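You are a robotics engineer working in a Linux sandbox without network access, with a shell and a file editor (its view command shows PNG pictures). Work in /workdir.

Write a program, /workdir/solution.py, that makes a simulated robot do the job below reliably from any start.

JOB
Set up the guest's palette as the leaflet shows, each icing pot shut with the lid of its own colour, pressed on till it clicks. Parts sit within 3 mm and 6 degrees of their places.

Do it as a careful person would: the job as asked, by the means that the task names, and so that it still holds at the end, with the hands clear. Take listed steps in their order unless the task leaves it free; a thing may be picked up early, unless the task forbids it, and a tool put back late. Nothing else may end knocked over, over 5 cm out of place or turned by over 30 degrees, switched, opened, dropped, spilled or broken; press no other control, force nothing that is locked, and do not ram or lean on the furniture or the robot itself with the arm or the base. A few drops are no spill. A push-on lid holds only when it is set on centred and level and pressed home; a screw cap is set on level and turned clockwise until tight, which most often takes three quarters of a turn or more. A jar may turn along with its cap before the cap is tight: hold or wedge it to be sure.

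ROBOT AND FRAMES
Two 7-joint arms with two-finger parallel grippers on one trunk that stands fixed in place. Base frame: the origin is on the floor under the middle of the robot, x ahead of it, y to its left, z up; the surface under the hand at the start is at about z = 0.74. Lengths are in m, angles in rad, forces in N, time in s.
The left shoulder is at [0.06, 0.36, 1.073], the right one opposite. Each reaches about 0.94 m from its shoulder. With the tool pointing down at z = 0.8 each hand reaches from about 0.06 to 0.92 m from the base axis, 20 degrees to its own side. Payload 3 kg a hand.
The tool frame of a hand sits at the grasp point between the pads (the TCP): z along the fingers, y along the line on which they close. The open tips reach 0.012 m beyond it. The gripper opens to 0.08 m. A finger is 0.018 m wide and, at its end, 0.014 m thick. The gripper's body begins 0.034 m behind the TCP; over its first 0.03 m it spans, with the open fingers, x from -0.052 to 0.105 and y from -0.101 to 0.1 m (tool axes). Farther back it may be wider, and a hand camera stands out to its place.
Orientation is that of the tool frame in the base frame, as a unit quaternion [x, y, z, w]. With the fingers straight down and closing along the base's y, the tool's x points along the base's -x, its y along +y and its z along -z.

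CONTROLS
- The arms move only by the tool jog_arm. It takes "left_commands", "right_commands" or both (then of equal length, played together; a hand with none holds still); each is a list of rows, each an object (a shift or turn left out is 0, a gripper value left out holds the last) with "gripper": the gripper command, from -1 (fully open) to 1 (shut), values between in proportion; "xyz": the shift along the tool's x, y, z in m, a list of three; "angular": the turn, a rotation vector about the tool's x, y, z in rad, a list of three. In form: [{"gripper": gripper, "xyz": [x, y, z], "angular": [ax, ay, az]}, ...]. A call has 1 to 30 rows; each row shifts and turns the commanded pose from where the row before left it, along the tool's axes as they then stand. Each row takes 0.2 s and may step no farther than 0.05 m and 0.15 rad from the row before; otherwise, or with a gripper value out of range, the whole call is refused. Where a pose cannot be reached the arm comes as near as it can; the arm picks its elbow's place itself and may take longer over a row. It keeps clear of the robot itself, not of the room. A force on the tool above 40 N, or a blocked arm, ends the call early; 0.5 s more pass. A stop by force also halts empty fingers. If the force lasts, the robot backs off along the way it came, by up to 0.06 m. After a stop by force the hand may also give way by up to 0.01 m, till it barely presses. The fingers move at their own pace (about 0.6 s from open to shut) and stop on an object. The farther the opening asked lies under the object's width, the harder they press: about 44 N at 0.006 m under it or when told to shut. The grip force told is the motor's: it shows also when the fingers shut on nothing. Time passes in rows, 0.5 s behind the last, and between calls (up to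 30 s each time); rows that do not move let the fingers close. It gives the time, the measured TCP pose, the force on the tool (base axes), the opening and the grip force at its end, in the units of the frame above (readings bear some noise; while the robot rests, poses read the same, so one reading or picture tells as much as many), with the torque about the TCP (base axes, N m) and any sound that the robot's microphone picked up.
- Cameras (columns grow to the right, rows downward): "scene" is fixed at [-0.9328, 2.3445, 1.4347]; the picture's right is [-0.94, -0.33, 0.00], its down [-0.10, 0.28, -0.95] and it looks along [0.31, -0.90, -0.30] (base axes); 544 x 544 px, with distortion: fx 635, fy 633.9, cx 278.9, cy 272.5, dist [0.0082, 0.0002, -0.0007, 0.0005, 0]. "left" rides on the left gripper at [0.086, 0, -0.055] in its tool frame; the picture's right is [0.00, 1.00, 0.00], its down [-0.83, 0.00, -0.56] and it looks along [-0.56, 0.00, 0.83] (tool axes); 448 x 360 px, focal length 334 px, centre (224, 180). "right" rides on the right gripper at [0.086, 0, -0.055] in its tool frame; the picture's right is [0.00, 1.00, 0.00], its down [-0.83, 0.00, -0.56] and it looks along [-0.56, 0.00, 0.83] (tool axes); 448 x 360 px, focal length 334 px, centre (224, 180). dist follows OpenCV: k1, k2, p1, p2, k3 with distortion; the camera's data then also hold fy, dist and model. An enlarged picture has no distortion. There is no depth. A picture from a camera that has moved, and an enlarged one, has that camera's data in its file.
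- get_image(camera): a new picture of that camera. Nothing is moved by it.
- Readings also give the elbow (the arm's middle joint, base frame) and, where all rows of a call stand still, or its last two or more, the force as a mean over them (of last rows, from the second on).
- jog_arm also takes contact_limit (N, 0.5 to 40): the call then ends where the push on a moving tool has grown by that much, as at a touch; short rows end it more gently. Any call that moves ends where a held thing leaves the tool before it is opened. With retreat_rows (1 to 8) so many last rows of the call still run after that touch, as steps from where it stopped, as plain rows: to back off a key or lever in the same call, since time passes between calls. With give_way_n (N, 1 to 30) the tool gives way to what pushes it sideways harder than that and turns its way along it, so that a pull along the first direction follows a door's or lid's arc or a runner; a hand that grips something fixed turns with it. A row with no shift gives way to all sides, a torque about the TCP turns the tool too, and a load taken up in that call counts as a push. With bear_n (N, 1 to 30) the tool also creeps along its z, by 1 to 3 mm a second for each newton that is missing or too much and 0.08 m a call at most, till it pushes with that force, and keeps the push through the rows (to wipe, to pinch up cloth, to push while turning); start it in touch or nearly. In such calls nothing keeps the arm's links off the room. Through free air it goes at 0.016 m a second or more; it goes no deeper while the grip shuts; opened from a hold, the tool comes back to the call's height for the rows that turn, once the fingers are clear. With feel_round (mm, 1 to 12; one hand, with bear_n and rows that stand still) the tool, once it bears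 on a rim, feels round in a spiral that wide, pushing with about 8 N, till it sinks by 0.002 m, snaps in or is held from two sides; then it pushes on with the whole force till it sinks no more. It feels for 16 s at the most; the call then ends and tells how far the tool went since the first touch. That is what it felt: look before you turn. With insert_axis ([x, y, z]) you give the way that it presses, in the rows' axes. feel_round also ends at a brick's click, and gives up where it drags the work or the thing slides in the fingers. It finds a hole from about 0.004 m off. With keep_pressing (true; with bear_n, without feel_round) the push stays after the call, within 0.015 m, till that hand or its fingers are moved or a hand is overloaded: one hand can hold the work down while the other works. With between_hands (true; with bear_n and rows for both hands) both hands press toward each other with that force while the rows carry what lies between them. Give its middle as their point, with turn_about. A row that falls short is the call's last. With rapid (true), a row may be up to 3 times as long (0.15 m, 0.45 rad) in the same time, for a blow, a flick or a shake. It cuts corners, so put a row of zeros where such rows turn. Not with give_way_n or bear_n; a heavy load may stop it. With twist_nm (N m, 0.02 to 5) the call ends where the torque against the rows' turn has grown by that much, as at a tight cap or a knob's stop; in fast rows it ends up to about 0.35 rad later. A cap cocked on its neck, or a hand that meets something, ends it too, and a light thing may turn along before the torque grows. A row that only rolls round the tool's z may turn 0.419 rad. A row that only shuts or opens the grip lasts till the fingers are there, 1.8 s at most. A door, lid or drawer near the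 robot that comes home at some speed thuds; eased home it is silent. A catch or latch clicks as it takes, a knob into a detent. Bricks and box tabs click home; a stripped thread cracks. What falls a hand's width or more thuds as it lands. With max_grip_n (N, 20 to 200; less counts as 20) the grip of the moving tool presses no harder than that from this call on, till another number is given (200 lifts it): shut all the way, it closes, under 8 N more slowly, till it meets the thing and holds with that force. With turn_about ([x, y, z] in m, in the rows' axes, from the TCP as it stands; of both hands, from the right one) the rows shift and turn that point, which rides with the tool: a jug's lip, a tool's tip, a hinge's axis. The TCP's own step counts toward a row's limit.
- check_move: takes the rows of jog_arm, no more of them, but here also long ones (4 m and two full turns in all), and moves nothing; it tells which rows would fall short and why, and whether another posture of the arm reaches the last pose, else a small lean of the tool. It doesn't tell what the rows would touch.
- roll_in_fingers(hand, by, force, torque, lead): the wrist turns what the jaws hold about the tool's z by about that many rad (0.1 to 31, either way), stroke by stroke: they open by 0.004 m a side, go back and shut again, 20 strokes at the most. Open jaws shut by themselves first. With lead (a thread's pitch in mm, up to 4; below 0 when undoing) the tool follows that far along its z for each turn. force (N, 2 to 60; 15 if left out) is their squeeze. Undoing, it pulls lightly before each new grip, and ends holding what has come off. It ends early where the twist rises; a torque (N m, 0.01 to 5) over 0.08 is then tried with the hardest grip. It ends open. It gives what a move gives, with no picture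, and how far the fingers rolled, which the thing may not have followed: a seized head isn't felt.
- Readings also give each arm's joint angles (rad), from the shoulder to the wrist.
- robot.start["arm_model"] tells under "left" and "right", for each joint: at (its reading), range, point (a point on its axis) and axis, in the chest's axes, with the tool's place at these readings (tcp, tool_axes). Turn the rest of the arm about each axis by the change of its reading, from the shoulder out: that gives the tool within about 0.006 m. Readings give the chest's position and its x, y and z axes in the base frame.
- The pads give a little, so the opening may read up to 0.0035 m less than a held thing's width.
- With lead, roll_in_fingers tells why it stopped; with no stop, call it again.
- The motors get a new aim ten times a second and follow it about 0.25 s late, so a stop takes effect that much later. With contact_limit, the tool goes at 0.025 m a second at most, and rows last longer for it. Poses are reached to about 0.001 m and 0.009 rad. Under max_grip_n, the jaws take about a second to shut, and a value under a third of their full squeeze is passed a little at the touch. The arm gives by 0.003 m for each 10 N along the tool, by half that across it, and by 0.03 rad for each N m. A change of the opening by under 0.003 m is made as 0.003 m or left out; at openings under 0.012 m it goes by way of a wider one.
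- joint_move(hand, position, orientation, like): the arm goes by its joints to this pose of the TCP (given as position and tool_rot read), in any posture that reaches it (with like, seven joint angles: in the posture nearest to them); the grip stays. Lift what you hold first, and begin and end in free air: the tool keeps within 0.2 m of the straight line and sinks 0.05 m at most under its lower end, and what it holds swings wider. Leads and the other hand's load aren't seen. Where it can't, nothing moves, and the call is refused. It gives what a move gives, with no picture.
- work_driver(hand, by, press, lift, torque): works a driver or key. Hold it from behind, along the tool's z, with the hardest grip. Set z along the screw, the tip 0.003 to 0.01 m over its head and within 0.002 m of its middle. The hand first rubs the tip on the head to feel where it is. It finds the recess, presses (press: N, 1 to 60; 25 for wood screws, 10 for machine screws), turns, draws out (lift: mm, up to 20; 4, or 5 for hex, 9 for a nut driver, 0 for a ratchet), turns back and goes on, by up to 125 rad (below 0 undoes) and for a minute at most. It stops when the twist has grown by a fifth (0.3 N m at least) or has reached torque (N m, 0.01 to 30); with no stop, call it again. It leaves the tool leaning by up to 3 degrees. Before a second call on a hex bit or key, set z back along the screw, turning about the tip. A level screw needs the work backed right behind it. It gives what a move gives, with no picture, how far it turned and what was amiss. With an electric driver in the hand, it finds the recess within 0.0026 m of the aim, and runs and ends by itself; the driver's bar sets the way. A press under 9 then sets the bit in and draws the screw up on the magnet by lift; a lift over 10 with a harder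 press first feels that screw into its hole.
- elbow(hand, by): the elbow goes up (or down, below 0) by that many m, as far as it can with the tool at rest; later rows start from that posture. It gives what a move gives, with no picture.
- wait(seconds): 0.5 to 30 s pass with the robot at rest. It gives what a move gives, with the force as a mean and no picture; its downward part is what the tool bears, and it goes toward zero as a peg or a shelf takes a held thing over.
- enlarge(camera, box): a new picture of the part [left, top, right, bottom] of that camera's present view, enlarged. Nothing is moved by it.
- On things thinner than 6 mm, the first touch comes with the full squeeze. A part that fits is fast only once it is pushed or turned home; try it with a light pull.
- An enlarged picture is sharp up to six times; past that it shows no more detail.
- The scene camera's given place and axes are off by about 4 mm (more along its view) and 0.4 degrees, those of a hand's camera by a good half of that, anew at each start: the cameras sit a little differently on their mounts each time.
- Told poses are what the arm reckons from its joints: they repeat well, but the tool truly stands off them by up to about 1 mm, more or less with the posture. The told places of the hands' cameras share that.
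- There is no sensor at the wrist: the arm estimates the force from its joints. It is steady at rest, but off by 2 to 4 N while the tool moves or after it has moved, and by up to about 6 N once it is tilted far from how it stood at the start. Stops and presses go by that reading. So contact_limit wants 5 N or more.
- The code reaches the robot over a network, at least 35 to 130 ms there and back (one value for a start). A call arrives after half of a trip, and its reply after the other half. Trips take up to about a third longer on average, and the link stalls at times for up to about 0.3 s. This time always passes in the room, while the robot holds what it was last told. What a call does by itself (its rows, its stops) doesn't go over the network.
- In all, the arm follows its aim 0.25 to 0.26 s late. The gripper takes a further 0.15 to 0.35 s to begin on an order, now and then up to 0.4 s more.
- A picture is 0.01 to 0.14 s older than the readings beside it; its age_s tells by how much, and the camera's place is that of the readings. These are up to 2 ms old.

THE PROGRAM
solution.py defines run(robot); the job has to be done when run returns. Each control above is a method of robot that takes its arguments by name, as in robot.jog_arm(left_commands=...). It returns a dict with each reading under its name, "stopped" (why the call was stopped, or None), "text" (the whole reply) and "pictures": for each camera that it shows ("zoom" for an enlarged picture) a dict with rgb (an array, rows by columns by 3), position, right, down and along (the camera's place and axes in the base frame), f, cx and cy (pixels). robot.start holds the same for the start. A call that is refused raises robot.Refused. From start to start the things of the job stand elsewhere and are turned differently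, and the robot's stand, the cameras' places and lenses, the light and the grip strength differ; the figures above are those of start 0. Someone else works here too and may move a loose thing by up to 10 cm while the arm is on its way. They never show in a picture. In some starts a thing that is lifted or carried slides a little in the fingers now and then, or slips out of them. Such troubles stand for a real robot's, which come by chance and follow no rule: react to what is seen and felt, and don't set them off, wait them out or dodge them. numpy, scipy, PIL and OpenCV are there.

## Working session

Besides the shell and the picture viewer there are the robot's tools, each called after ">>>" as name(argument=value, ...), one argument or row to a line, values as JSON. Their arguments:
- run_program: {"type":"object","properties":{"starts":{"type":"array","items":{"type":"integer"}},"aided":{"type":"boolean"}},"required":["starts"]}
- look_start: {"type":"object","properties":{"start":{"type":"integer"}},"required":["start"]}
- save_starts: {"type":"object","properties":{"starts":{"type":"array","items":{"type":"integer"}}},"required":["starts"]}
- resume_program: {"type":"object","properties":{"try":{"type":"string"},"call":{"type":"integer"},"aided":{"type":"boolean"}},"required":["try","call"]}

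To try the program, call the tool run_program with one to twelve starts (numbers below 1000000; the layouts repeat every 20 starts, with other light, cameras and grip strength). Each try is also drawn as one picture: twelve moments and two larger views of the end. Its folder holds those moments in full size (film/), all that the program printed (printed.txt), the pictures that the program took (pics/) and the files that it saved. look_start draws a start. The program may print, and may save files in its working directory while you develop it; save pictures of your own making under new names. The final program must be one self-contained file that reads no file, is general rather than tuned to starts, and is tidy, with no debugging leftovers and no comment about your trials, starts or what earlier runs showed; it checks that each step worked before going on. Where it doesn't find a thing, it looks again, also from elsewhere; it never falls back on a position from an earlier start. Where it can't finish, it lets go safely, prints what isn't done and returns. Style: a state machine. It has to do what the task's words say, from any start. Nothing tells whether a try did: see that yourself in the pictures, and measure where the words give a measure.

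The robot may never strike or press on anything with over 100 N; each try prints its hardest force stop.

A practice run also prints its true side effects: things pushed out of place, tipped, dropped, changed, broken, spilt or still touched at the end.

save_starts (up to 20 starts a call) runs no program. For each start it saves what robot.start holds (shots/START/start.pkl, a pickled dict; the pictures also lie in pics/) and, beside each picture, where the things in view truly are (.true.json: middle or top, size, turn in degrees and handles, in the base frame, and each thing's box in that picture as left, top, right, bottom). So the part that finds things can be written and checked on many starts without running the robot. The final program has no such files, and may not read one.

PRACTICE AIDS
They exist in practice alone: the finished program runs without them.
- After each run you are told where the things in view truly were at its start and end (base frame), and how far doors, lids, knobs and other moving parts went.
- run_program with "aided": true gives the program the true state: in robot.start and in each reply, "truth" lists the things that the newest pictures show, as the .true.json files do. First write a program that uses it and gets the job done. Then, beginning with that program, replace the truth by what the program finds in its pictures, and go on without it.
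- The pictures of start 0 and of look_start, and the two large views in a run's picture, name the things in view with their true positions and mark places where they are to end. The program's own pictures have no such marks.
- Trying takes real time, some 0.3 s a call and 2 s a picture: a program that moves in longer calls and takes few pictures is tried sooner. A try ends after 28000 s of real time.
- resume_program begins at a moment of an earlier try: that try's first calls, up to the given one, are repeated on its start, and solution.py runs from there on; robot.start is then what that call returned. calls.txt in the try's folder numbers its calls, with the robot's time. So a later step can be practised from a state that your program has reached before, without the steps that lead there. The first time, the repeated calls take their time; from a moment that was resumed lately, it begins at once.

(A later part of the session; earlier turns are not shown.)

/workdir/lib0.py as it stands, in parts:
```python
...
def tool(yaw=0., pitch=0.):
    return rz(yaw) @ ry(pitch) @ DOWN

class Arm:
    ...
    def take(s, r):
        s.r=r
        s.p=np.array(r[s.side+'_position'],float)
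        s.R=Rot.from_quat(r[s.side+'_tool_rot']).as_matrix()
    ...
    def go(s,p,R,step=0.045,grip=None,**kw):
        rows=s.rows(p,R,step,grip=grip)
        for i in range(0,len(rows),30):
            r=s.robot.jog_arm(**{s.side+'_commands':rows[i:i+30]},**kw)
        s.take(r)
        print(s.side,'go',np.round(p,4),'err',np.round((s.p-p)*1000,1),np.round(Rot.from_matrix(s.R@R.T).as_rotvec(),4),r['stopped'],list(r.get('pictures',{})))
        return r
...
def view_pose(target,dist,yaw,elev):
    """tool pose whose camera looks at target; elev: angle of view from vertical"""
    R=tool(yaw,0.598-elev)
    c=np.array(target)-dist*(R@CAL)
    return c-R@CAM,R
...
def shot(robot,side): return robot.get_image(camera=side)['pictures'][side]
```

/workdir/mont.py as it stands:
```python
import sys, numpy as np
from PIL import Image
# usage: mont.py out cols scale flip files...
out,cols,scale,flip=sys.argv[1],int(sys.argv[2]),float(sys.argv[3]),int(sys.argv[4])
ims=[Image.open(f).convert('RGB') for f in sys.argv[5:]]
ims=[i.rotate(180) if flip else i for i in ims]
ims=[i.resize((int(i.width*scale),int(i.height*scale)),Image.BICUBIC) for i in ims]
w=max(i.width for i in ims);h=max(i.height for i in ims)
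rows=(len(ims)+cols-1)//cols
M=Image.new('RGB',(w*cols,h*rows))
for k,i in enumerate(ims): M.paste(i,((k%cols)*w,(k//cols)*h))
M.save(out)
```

>>> run_program(
  starts=[0],
  aided=true,
)

```text
start 0: the program ran to its end; ended at 27 s after 33 calls; force stops 0; side effects: none; picture: runs/003_start0/film.png
truly, at the start (base frame, m): welled palette middle [0.52, -0.045, 0.757], turned -90.0 degrees; icing pot middle [0.436, 0.236, 0.757], turned -123.0 degrees; icing pot middle [0.355, 0.088, 0.757], turned 142.0 degrees; icing pot middle [0.595, 0.231, 0.757], turned 158.0 degrees; icing pot middle [0.345, 0.249, 0.757], turned -151.0 degrees; icing pot middle [0.738, 0.235, 0.757], turned -167.0 degrees; icing pot middle [0.489, 0.148, 0.757], turned -167.0 degrees; sprinkle shaker middle [0.613, 0.162, 0.77], turned -140.0 degrees; sprinkle shaker middle [0.684, 0.153, 0.77], turned 131.0 degrees; round brush middle [0.615, -0.291, 0.813], turned -69.0 degrees; flat brush middle [0.634, -0.339, 0.806], turned -69.0 degrees; pot lid middle [0.353, 0.015, 0.745], turned 175.0 degrees; pot lid middle [0.52, -0.319, 0.745], turned -86.0 degrees; pot lid middle [0.463, -0.237, 0.745], turned 91.0 degrees; pot lid middle [0.397, -0.253, 0.745], turned -8.0 degrees; pot lid middle [0.341, -0.387, 0.745], turned -65.0 degrees
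truly, at the end (base frame, m): welled palette middle [0.52, -0.045, 0.757], turned -90.0 degrees; icing pot middle [0.436, 0.236, 0.757], turned -123.0 degrees; icing pot middle [0.355, 0.088, 0.757], turned 142.0 degrees; icing pot middle [0.595, 0.231, 0.757], turned 158.0 degrees; icing pot middle [0.345, 0.249, 0.757], turned -151.0 degrees; icing pot middle [0.738, 0.235, 0.757], turned -167.0 degrees; icing pot middle [0.489, 0.148, 0.757], turned -167.0 degrees; sprinkle shaker middle [0.613, 0.162, 0.77], turned -140.0 degrees; sprinkle shaker middle [0.684, 0.153, 0.77], turned 131.0 degrees; round brush middle [0.615, -0.291, 0.813], turned -69.0 degrees; flat brush middle [0.634, -0.339, 0.806], turned -69.0 degrees; pot lid middle [0.353, 0.015, 0.745], turned 175.0 degrees; pot lid middle [0.52, -0.319, 0.745], turned -86.0 degrees; pot lid middle [0.463, -0.237, 0.745], turned 91.0 degrees; pot lid middle [0.341, -0.387, 0.745], turned -65.0 degrees; brush block middle [0.624, -0.315, 0.756], turned -69.0 degrees
right go [ 0.4  -0.45  1.08] err [-0.5 -0.3 -0.5] [ 0.004 -0.002  0.002] None []
left go [ 0.55 -0.07  1.1 ] err [ 0.2 -0.6  0.4] [0.004  0.0033 0.0005] None []
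left go [0.4634 0.2    0.9195] err [ 0.5 -0.4 -1.7] [-0.0056 -0.0013 -0.0029] None []
left go [0.3434 0.04   0.9195] err [-0.  -0.4 -0.7] [-0.0026 -0.0033  0.0037] None []
left go [0.5201 0.06   0.8861] err [-0.4 -0.3  0.3] [ 0.004   0.0069 -0.0075] None []
left go [0.45 0.2  1.05] err [-1.1  0.6 -1.5] [-0.004 -0.008  0.004] None []
right go [ 0.4616 -0.3728  0.9659] err [ 0.5 -1.   0.1] [-0.0041  0.0069 -0.0039] None []
right go [ 0.6641 -0.315   0.9761] err [-0.1  0.5  0.3] [ 0.0006 -0.0051  0.0019] None []
left go [0.45 0.15 1.  ] err [-0.1 -0.6  0.6] [0.006 0.    0.006] None []
right go [ 0.45 -0.3   1.1 ] err [0.9 1.  0.9] [ 0.002  0.004 -0.006] None []
right go [ 0.45   -0.1562  1.1   ] err [-2.1 -0.7 -0.5] [ 0.0013 -0.0013  0.0025] None []
left go [0.45 0.15 1.  ] err [-0.4 -0.4 -0.4] [ 0.0014  0.0042 -0.0028] None []
```

```bash
cd /workdir; P=runs/003_start0/pics; ls $P/*.png | xargs -n1 basename | tr '\n' ' '; F=($(ls $P/*.png | tail -n +4)); python3 mont.py v/a.png 4 1 1 ${F[@]:0:12};  python3 mont.py v/b.png 3 1.3 1 ${F[@]:12:9}
```

```text
000_left.png 000_right.png 000_scene.png 003_zoom.png 004_zoom.png 005_zoom.png 008_left.png 009_zoom.png 010_zoom.png 011_zoom.png 013_left.png 014_zoom.png 015_zoom.png 017_left.png 018_zoom.png 022_right.png 023_zoom.png 024_zoom.png 025_zoom.png 027_right.png 028_zoom.png 034_right.png 036_right.png 037_zoom.png 
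```

View /workdir/v/a.png

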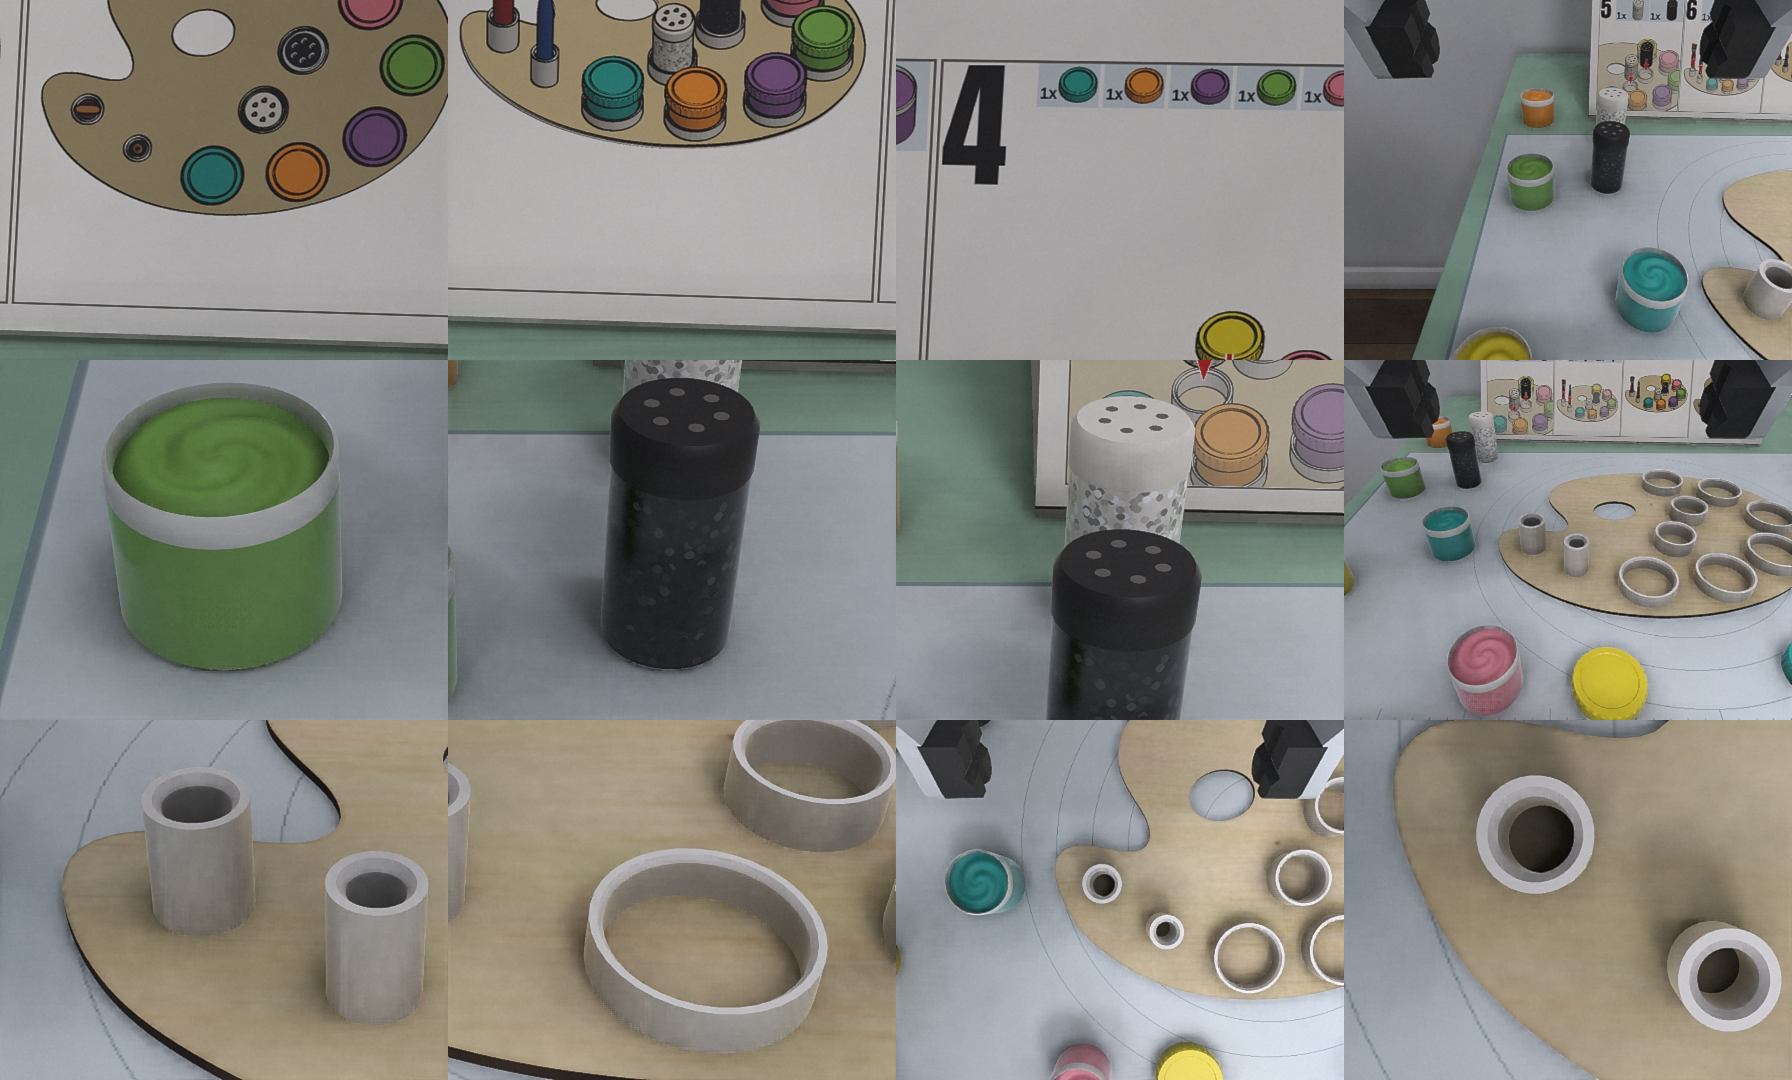

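View /workdir/v/b.png

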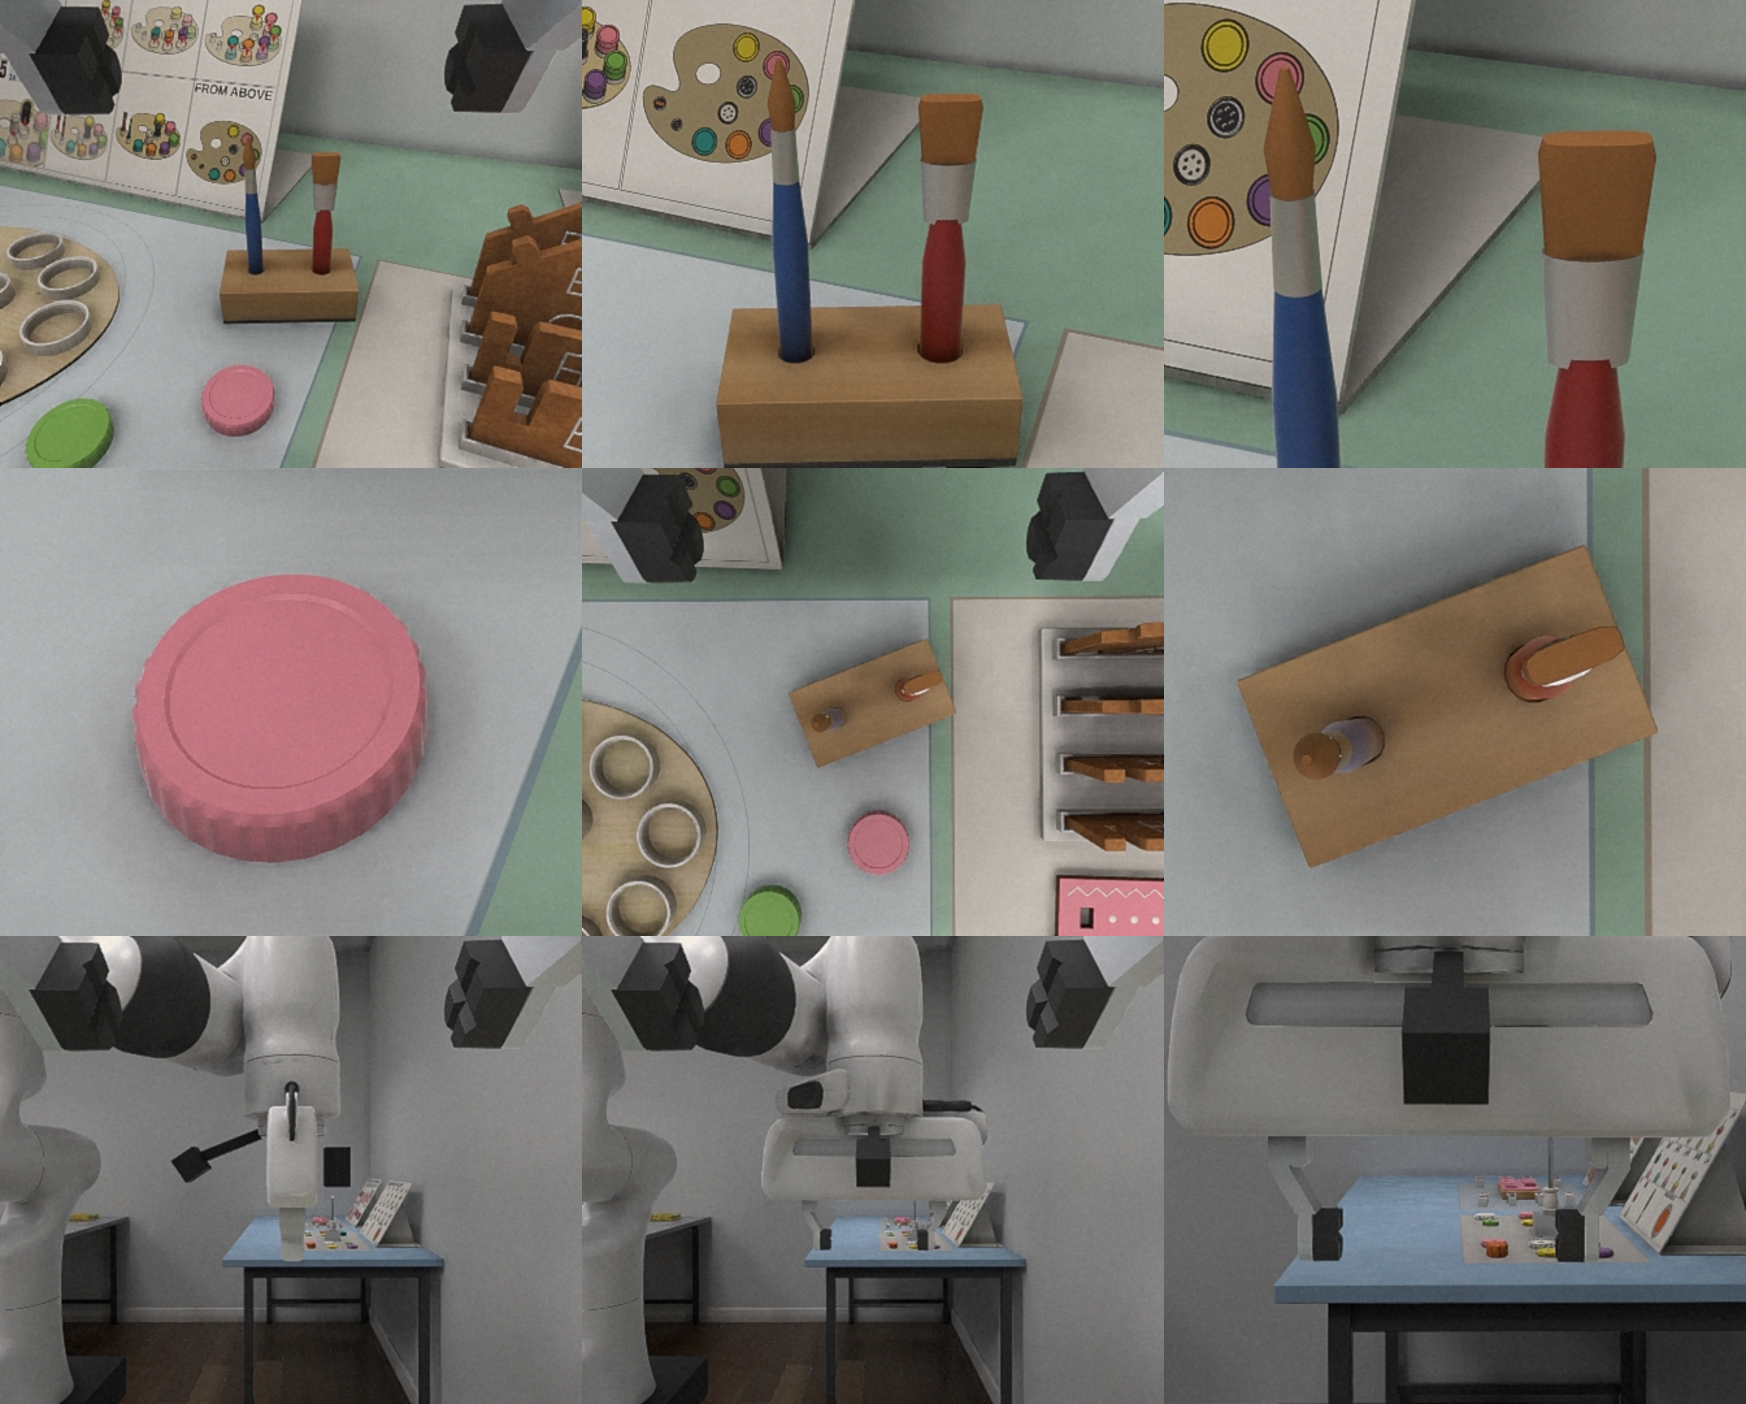

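```bash
cd /workdir; cat lib0.py > solution.py; cat >> solution.py <<'EOF'
def run(robot):
    L=Arm(robot,'left'); R=Arm(robot,'right')
    R.go([0.30,-0.5,1.1],tool())
    L.go([0.5,0.0,0.95],tool())
    for i in range(3):
        r=robot.jog_arm(left_commands=[{'xyz':[0,0,0]}]); print('zero',r['left_position'],r['left_tool_rot'],r['left_contact_force'],r['clock'])
    for d in (0.0003,0.0003,0.0003,0.0003,-0.0005,-0.0005,0.001,-0.001,0.002,-0.002):
        r=robot.jog_arm(left_commands=[{'xyz':[0,d,0]}]); print(d,r['left_position'],r['left_tool_rot'],r['left_contact_force'])
    for d in (0.003,0.003,0.003,-0.005,-0.005,0.01,-0.01):
        r=robot.jog_arm(left_commands=[{'angular':[0,d,0]}]); print('rot',d,r['left_position'],r['left_tool_rot'],r['left_contact_force'])
    r=robot.wait(seconds=1); print(r['text'])
    L.take(r)
    for p,Rm in (([0.85,0.2,0.9],tool()),([0.95,0.2,0.9],tool()),([0.5,0,0.95],tool(3.0)),([0.5,0,0.95],tool(-3.0)),([0.63,-0.27,0.8],tool())):
        rv=Rot.from_matrix(L.R.T@Rm).as_rotvec()
        c=robot.check_move(left_commands=[{'xyz':list(map(float,L.R.T@(np.array(p)-L.p))),'angular':list(map(float,rv))}])
        print(p,{k:v for k,v in c.items() if k!='truth'})
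    C=np.array([0.52,-0.045,0.75])
    for A,yaws in ((L,(0.8,0,-1.0,-2.0,-3.0)),(R,(0,1.0,2.0,-1.0,-2.0))):
        for k,yaw in enumerate(yaws):
            for elev,dist in ((0.0,0.32),(0.6,0.28)):
                p,Rm=view_pose(C,dist,yaw,elev)
                if A is R and k==3 and elev==0: A.go([0.5,-0.1,1.0],tool(0.5))
                A.go(p,Rm); shot(robot,A.side)
                print(A.r[A.side+'_joint angles'],A.r[A.side+'_elbow'])
        A.go([0.45,0,1.05],tool(-1.0 if A is L else 0))
        A.go([0.3,0.5 if A is L else -0.5,1.1],tool())
EOF
```

```text
(no output)
```

>>> run_program(
  starts=[0],
  aided=true,
)

```text
start 0: the program ran to its end; ended at 85 s after 73 calls; force stops 0; side effects: none; picture: runs/004_start0/film.png
truly, at the start (base frame, m): welled palette middle [0.52, -0.045, 0.757], turned -90.0 degrees; icing pot middle [0.436, 0.236, 0.757], turned -123.0 degrees; icing pot middle [0.355, 0.088, 0.757], turned 142.0 degrees; icing pot middle [0.595, 0.231, 0.757], turned 158.0 degrees; icing pot middle [0.345, 0.249, 0.757], turned -151.0 degrees; icing pot middle [0.738, 0.235, 0.757], turned -167.0 degrees; icing pot middle [0.489, 0.148, 0.757], turned -167.0 degrees; sprinkle shaker middle [0.613, 0.162, 0.77], turned -140.0 degrees; sprinkle shaker middle [0.684, 0.153, 0.77], turned 131.0 degrees; round brush middle [0.615, -0.291, 0.813], turned -69.0 degrees; flat brush middle [0.634, -0.339, 0.806], turned -69.0 degrees; pot lid middle [0.353, 0.015, 0.745], turned 175.0 degrees; pot lid middle [0.52, -0.319, 0.745], turned -86.0 degrees; pot lid middle [0.463, -0.237, 0.745], turned 91.0 degrees; pot lid middle [0.397, -0.253, 0.745], turned -8.0 degrees; pot lid middle [0.341, -0.387, 0.745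], turned -65.0 degrees
truly, at the end (base frame, m): welled palette middle [0.52, -0.045, 0.757], turned -90.0 degrees; icing pot middle [0.436, 0.236, 0.757], turned -123.0 degrees; icing pot middle [0.355, 0.088, 0.757], turned 142.0 degrees; icing pot middle [0.595, 0.231, 0.757], turned 158.0 degrees; icing pot middle [0.345, 0.249, 0.757], turned -151.0 degrees; icing pot middle [0.738, 0.235, 0.757], turned -167.0 degrees; icing pot middle [0.489, 0.148, 0.757], turned -167.0 degrees; sprinkle shaker middle [0.613, 0.162, 0.77], turned -140.0 degrees; sprinkle shaker middle [0.684, 0.153, 0.77], turned 131.0 degrees; round brush middle [0.615, -0.291, 0.813], turned -69.0 degrees; flat brush middle [0.634, -0.339, 0.806], turned -69.0 degrees; pot lid middle [0.353, 0.015, 0.745], turned 175.0 degrees; pot lid middle [0.52, -0.319, 0.745], turned -86.0 degrees; pot lid middle [0.463, -0.237, 0.745], turned 91.0 degrees; pot lid middle [0.397, -0.253, 0.745], turned -8.0 degrees; pot lid middle [0.341, -0.387, 0.745], turned -65.0 degrees
.55   0.0205 0.9262] err [ 0.4 -0.1 -0.7] [ 0.004  -0.0042 -0.0028] None []
[0.194, 0.356, 0.429, 2.03, -0.209, 0.796, -1.257] [0.2301, 0.2921, 1.343]
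left go [ 0.4804 -0.0507  0.9761] err [-0.6  0.1  0.2] [-0.0017  0.0038 -0.008 ] None []
[0.417, 0.164, 0.436, 2.217, -1.005, 0.667, -1.388] [0.1611, 0.2769, 1.373]
left go [ 0.5913 -0.0348  0.9262] err [0.7 0.4 1.1] [-0.002   0.0019  0.0006] None []
[0.171, 0.567, 0.536, 1.74, -0.346, 0.93, -2.154] [0.279, 0.2788, 1.3021]
left go [0.45 0.   1.05] err [-0.4 -0.1 -0.9] [ 0.0018 -0.001   0.0083] None []
left go [0.3 0.5 1.1] err [0.8 0.2 0.2] [ 0.    -0.006 -0.006] None []
right go [ 0.56   -0.045   0.9761] err [ 1.6 -3.1 -1.3] [-0.005   0.0006 -0.0026] None []
[0.244, 0.581, 0.284, 1.492, 0.129, 1.616, 0.501] [0.2869, -0.2798, 1.294]
right go [ 0.448  -0.045   0.9262] err [-0.2  0.9 -0.2] [-0.     0.004  0.002] None []
[0.36, 0.086, 0.323, 2.386, -0.042, 0.675, 0.712] [0.1488, -0.299, 1.3809]
right go [ 0.5416 -0.0113  0.9761] err [ 0.3  0.2 -0.4] [-0.0001  0.0008 -0.0008] None []
[0.431, 0.639, 0.349, 1.395, -0.332, 1.737, -0.176] [0.2761, -0.2299, 1.2801]
right go [ 0.4811 -0.1056  0.9262] err [ 0.8 -0.1 -0.1] [ 0.0029 -0.0032 -0.0011] None []
[0.147, 0.065, 0.394, 2.416, -0.038, 0.661, -0.429] [0.1509, -0.3148, 1.383]
right go [ 0.5033 -0.0086  0.9761] err [-0.3  0.1 -0.4] [-0.0052  0.0023 -0.002 ] None []
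[0.403, 0.333, 0.473, 1.925, -0.712, 1.307, -0.794] [0.204, -0.2579, 1.3481]
right go [ 0.55   -0.1105  0.9262] err [0.4 1.  0.6] [0.0003 0.0025 0.0072] None []
[-0.005, 0.234, 0.482, 2.204, -0.154, 0.737, -1.428] [0.204, -0.323, 1.364]
right go [ 0.5 -0.1  1. ] err [-0.6 -0.5 -0.8] [ 0.0024 -0.0014 -0.0091] None []
right go [ 0.5416 -0.0787  0.9761] err [ 0.1  0.6 -0.2] [-0.0023 -0.0008  0.0037] None []
[0.04, 0.234, 0.346, 2.068, 0.586, 1.061, 1.033] [0.208, -0.326, 1.362]
right go [0.4811 0.0156 0.9262] err [-0.4 -0.5  0.4] [-0.0002 -0.0024 -0.0016] None []
[0.424, 0.251, 0.309, 2.159, -0.119, 0.745, 1.813] [0.1899, -0.274, 1.3601]
right go [ 0.5033 -0.0814  0.9761] err [ 0.8 -0.3 -0.5] [ 0.0064  0.0015 -0.0009] None []
[0.25, -0.037, 0.33, 2.491, 1.131, 0.358, 1.566] [0.118, -0.318, 1.392]
right go [0.55   0.0205 0.9262] err [-0.9 -0.  -0.3] [-0.0059  0.0037  0.0044] None []
[-1.358, -1.283, 1.625, 1.833, 1.295, 1.452, 1.97] [0.0761, -0.045, 1.1588]
right go [0.45 0.   1.05] err [0.2 0.3 0. ] [ 0.004 -0.002  0.002] None []
right go [ 0.3 -0.5  1.1] err [-3.1  0.7 -0.1] [ 0.008 -0.004 -0.002] None []
```

```bash
cd /workdir; cut -c1-900 runs/004_start0/printed.txt; P=runs/004_start0/pics; F=($(ls $P/*.png | tail -n +4)); python3 mont.py v/a.png 5 0.8 1 ${F[@]}
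```

```text
right go [ 0.3 -0.5  1.1] err [-1.   0.8 -0.7] [ 0.004 -0.004  0.002] None []
left go [0.5  0.   0.95] err [-0.2 -0.5 -0.2] [0.    0.    0.002] None []
zero [0.4996, -0.0004, 0.9498] [-0.001, 1.0, 0.0, 0.001] [-1.1, -1.6, -0.1] 3.7
zero [0.4996, -0.0004, 0.9498] [-0.001, 1.0, 0.0, 0.0] [-1.1, -1.6, -0.1] 4.5
zero [0.4996, -0.0004, 0.9498] [-0.001, 1.0, 0.0, 0.0] [-1.2, -1.6, -0.1] 5.3
0.0003 [0.4996, -0.0004, 0.9498] [-0.001, 1.0, 0.0, 0.001] [-1.2, -1.6, -0.1]
0.0003 [0.4996, -0.0003, 0.9498] [-0.001, 1.0, 0.0, 0.001] [-1.1, -1.6, -0.2]
0.0003 [0.5004, 0.0012, 0.9498] [-0.001, 1.0, 0.0, 0.001] [-1.4, -2.1, 0.0]
0.0003 [0.5004, 0.0011, 0.9498] [-0.001, 1.0, 0.0, 0.001] [-1.4, -2.1, 0.0]
-0.0005 [0.5004, 0.0011, 0.9498] [-0.001, 1.0, 0.0, 0.0] [-1.4, -2.1, 0.0]
-0.0005 [0.4996, -0.0001, 0.9496] [-0.001, 1.0, 0.0, 0.001] [-0.8, -1.8, 0.5]
0.001 [0.5001, 0.0011, 0.9498] [-0.001, 1.0, 0.0, 0.0] [-0.3, -1.7, 0.5]
-0.001 [0.4997, -0.0002, 0.9499] [-0.001, 1.0, 0.0, 0.001] [1.0, -2.1, 0.5]
0.002 [0.5, 0.0022, 0.9498] [-0.001, 1.0, -0.001, 0.001] [0.9, -2.3, 1.2]
-0.002 [0.4997, -0.0002, 0.9498] [-0.001, 1.0, 0.0, 0.0] [-0.5, -1.4, 0.8]
rot 0.003 [0.4998, -0.0002, 0.9499] [-0.001, 1.0, 0.0, 0.001] [-0.6, -1.5, 0.9]
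rot 0.003 [0.4999, -0.0002, 0.9499] [-0.001, 1.0, -0.002, -0.003] [-1.0, -2.1, 1.0]
rot 0.003 [0.4999, -0.0002, 0.9499] [-0.001, 1.0, -0.002, -0.003] [-1.1, -2.1, 1.0]
rot -0.005 [0.4999, -0.0001, 0.9499] [-0.001, 1.0, -0.002, -0.003] [-1.0, -2.1, 1.0]
rot -0.005 [0.4998, -0.0001, 0.9499] [-0.001, 1.0, 0.0, 0.0] [-1.0, -1.4, 0.4]
rot 0.01 [0.4998, -0.0002, 0.95] [-0.001, 1.0, -0.002, -0.004] [-0.6, -1.2, 0.2]
rot -0.01 [0.4997, -0.0001, 0.9499] [-0.001, 1.0, 0.0, 0.0] [-0.2, -1.7, 0.5]
clock: 20.4
left_position: [0.4997, -0.0002, 0.9499]
left_tool_rot: [-0.001, 1.0, -0.001, 0.0]
left_contact_force: [-0.2, -1.7, 0.5]
left_mean force: [-0.19, -1.72, 0.55]
left_ft_torque: [-0.22, 0.24, -0.09]
left_gripper_width: 0.0801
left_finger_force: 0.0
left_joint angles: [0.578, 0.213, 0.112, 2.129, -0.033, 0.799, 0.71]
left_elbow: [0.1781, 0.272, 1.3651]
right_position: [0.2993, -0.5003, 1.0997]
right_tool_rot: [-0.001, 1.0, 0.0, 0.0]
right_contact_force: [-1.4, -0.7, 1.6]
right_mean force: [-1.46, -0.74, 1.6]
right_ft_torque: [0.02, 0.02, 0.07]
right_gripper_width: 0.0801
right_finger_force: 0.2
right_joint angles: [-0.23, -0.953, -0.246, 2.759, -0.206, 1.326, -0.326]
right_elbow: [-0.15, -0.331, 1.3209]
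chest position: [0.0, 0.0001, 1.0729]
chest axes: [[1.0, 0.0, 0.0], [0.0, 1.0, 0.0], [0.0, 0.0, 1.0]]
[0.85, 0.2, 0.9] {'stopped': None, 'text': 'every row is in reach', 'every row is in reach': '', 'pictures': {}}
[0.95, 0.2, 0.9] {'stopped': None, 'text': 'left hand would fall short: row 1 (row 1: the arm is stretched; short by 0.124 m and 0.0 rad; no clear posture reaches the last pose from here)', 'left hand would fall short': 'row 1 (row 1: the arm is stretched; short by 0.124 m and 0.0 rad; no clear posture reaches the last pose from here)', 'pictures': {}}
[0.5, 0, 0.95] {'stopped': None, 'text': 'left hand would fall short: row 1 (row 1: joint 7 at its end (1 is at the shoulder); short by 0.0 m and 0.82 rad; another posture of the arm reaches the last pose)', 'left hand would fall short': 'row 1 (row 1: joint 7 at its end (1 is at the shoulder); short by 0.0 m and 0.82 rad; another posture of the arm reaches the last pose)', 'pictures': {}}
[0.5, 0, 0.95] {'stopped': None, 'text': 'every row is in reach', 'every row is in reach': '', 'pictures': {}}
[0.63, -0.27, 0.8] {'stopped': None, 'text': 'left hand would fall short: row 1 (row 1: the arm is stretched; short by 0.051 m and 0.0 rad; no clear posture reaches the last pose from here)', 'left hand would fall short': 'row 1 (row 1: the arm is stretched; short by 0.051 m and 0.0 rad; no clear posture reaches the last pose from here)', 'pictures': {}}
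left go [ 0.5479 -0.0163  0.9761] err [0.2 0.1 0.4] [ 0.0016 -0.0005 -0.0012] None []
[0.401, 0.4, 0.115, 1.801, 0.578, 1.18, 1.023] [0.239, 0.2739, 1.332]
left go [ 0.4698 -0.0967  0.9262] err [-0.6 -0.3  0.3] [-0.0033  0.0006 -0.0026] None []
[0.81, 0.367, 0.031, 1.967, -0.014, 0.806, 1.646] [0.1891, 0.2201, 1.339]
left go [ 0.56   -0.045   0.9761] err [0.6 0.4 0.1] [ 0.0019 -0.0057 -0.0006] None []
[0.449, 0.738, 0.194, 1.22, 0.202, 1.684, 0.597] [0.2989, 0.228, 1.2521]
left go [ 0.448  -0.045   0.9262] err [-0.6  0.1  0.3] [0.004 0.002 0.   ] None []
[0.642, 0.236, 0.169, 2.168, -0.061, 0.745, 0.85] [0.1739, 0.2571, 1.3608]
left go [ 0.5416 -0.0787  0.9761] err [-0.   0.2 -0.4] [-0.0072  0.0098 -0.0003] None []
[0.663, 0.911, 0.229, 0.902, -0.269, 1.936, -0.164] [0.284, 0.1609, 1.203]
left go [0.4811 0.0156 0.9262] err [ 0.5 -0.6  0.2] [ 0.0085 -0.0072 -0.0033] None []
[0.384, 0.199, 0.304, 2.231, -0.105, 0.719, -0.241] [0.1801, 0.2848, 1.3672]
left go [ 0.5033 -0.0814  0.9761] err [0.8 0.9 1. ] [-0.0048  0.0019  0.0106] None []
[0.651, 0.524, 0.342, 1.611, -0.668, 1.436, -0.78] [0.222, 0.2012, 1.3079]
left go [0.55   0.0205 0.9262] err [ 0.4 -0.1 -0.7] [ 0.004  -0.0042 -0.0028] None []
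[0.194, 0.356, 0.429, 2.03, -0.209, 0.796, -1.257] [0.2301, 0.2921, 1.343]
left go [ 0.4804 -0.0507  0.9761] err [-0.6  0.1  0.2] [-0.0017  0.0038 -0.008 ] None []
[0.417, 0.164, 0.436, 2.217, -1.005, 0.667, -1.388] [0.1611, 0.2769, 1.373]
left go [ 0.5913 -0.0348  0.9262] err [0.7 0.4 1.1] [-0.002   0.0019  0.0006] None []
[0.171, 0.567, 0.536, 1.74, -0.346, 0.93, -2.154] [0.279, 0.2788, 1.3021]
left go [0.45 0.   1.05] err [-0.4 -0.1 -0.9] [ 0.0018 -0.001   0.0083] None []
left go [0.3 0.5 1.1] err [0.8 0.2 0.2] [ 0.    -0.006 -0.006] None []
right go [ 0.56   -0.045   0.9761] err [ 1.6 -3.1 -1.3] [-0.005   0.0006 -0.0026] None []
[0.244, 0.581, 0.284, 1.492, 0.129, 1.616, 0.501] [0.2869, -0.2798, 1.294]
right go [ 0.448  -0.045   0.9262] err [-0.2  0.9 -0.2] [-0.     0.004  0.002] None []
[0.36, 0.086, 0.323, 2.386, -0.042, 0.675, 0.712] [0.1488, -0.299, 1.3809]
right go [ 0.5416 -0.0113  0.9761] err [ 0.3  0.2 -0.4] [-0.0001  0.0008 -0.0008] None []
[0.431, 0.639, 0.349, 1.395, -0.332, 1.737, -0.176] [0.2761, -0.2299, 1.2801]
right go [ 0.4811 -0.1056  0.9262] err [ 0.8 -0.1 -0.1] [ 0.0029 -0.0032 -0.0011] None []
[0.147, 0.065, 0.394, 2.416, -0.038, 0.661, -0.429] [0.1509, -0.3148, 1.383]
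right go [ 0.5033 -0.0086  0.9761] err [-0.3  0.1 -0.4] [-0.0052  0.0023 -0.002 ] None []
[0.403, 0.333, 0.473, 1.925, -0.712, 1.307, -0.794] [0.204, -0.2579, 1.3481]
right go [ 0.55   -0.1105  0.9262] err [0.4 1.  0.6] [0.0003 0.0025 0.0072] None []
[-0.005, 0.234, 0.482, 2.204, -0.154, 0.737, -1.428] [0.204, -0.323, 1.364]
right go [ 0.5 -0.1  1. ] err [-0.6 -0.5 -0.8] [ 0.0024 -0.0014 -0.0091] None []
right go [ 0.5416 -0.0787  0.9761] err [ 0.1  0.6 -0.2] [-0.0023 -0.0008  0.0037] None []
[0.04, 0.234, 0.346, 2.068, 0.586, 1.061, 1.033] [0.208, -0.326, 1.362]
right go [0.4811 0.0156 0.9262] err [-0.4 -0.5  0.4] [-0.0002 -0.0024 -0.0016] None []
[0.424, 0.251, 0.309, 2.159, -0.119, 0.745, 1.813] [0.1899, -0.274, 1.3601]
right go [ 0.5033 -0.0814  0.9761] err [ 0.8 -0.3 -0.5] [ 0.0064  0.0015 -0.0009] None []
[0.25, -0.037, 0.33, 2.491, 1.131, 0.358, 1.566] [0.118, -0.318, 1.392]
right go [0.55   0.0205 0.9262] err [-0.9 -0.  -0.3] [-0.0059  0.0037  0.0044] None []
[-1.358, -1.283, 1.625, 1.833, 1.295, 1.452, 1.97] [0.0761, -0.045, 1.1588]
right go [0.45 0.   1.05] err [0.2 0.3 0. ] [ 0.004 -0.002  0.002] None []
right go [ 0.3 -0.5  1.1] err [-3.1  0.7 -0.1] [ 0.008 -0.004 -0.002] None []
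```

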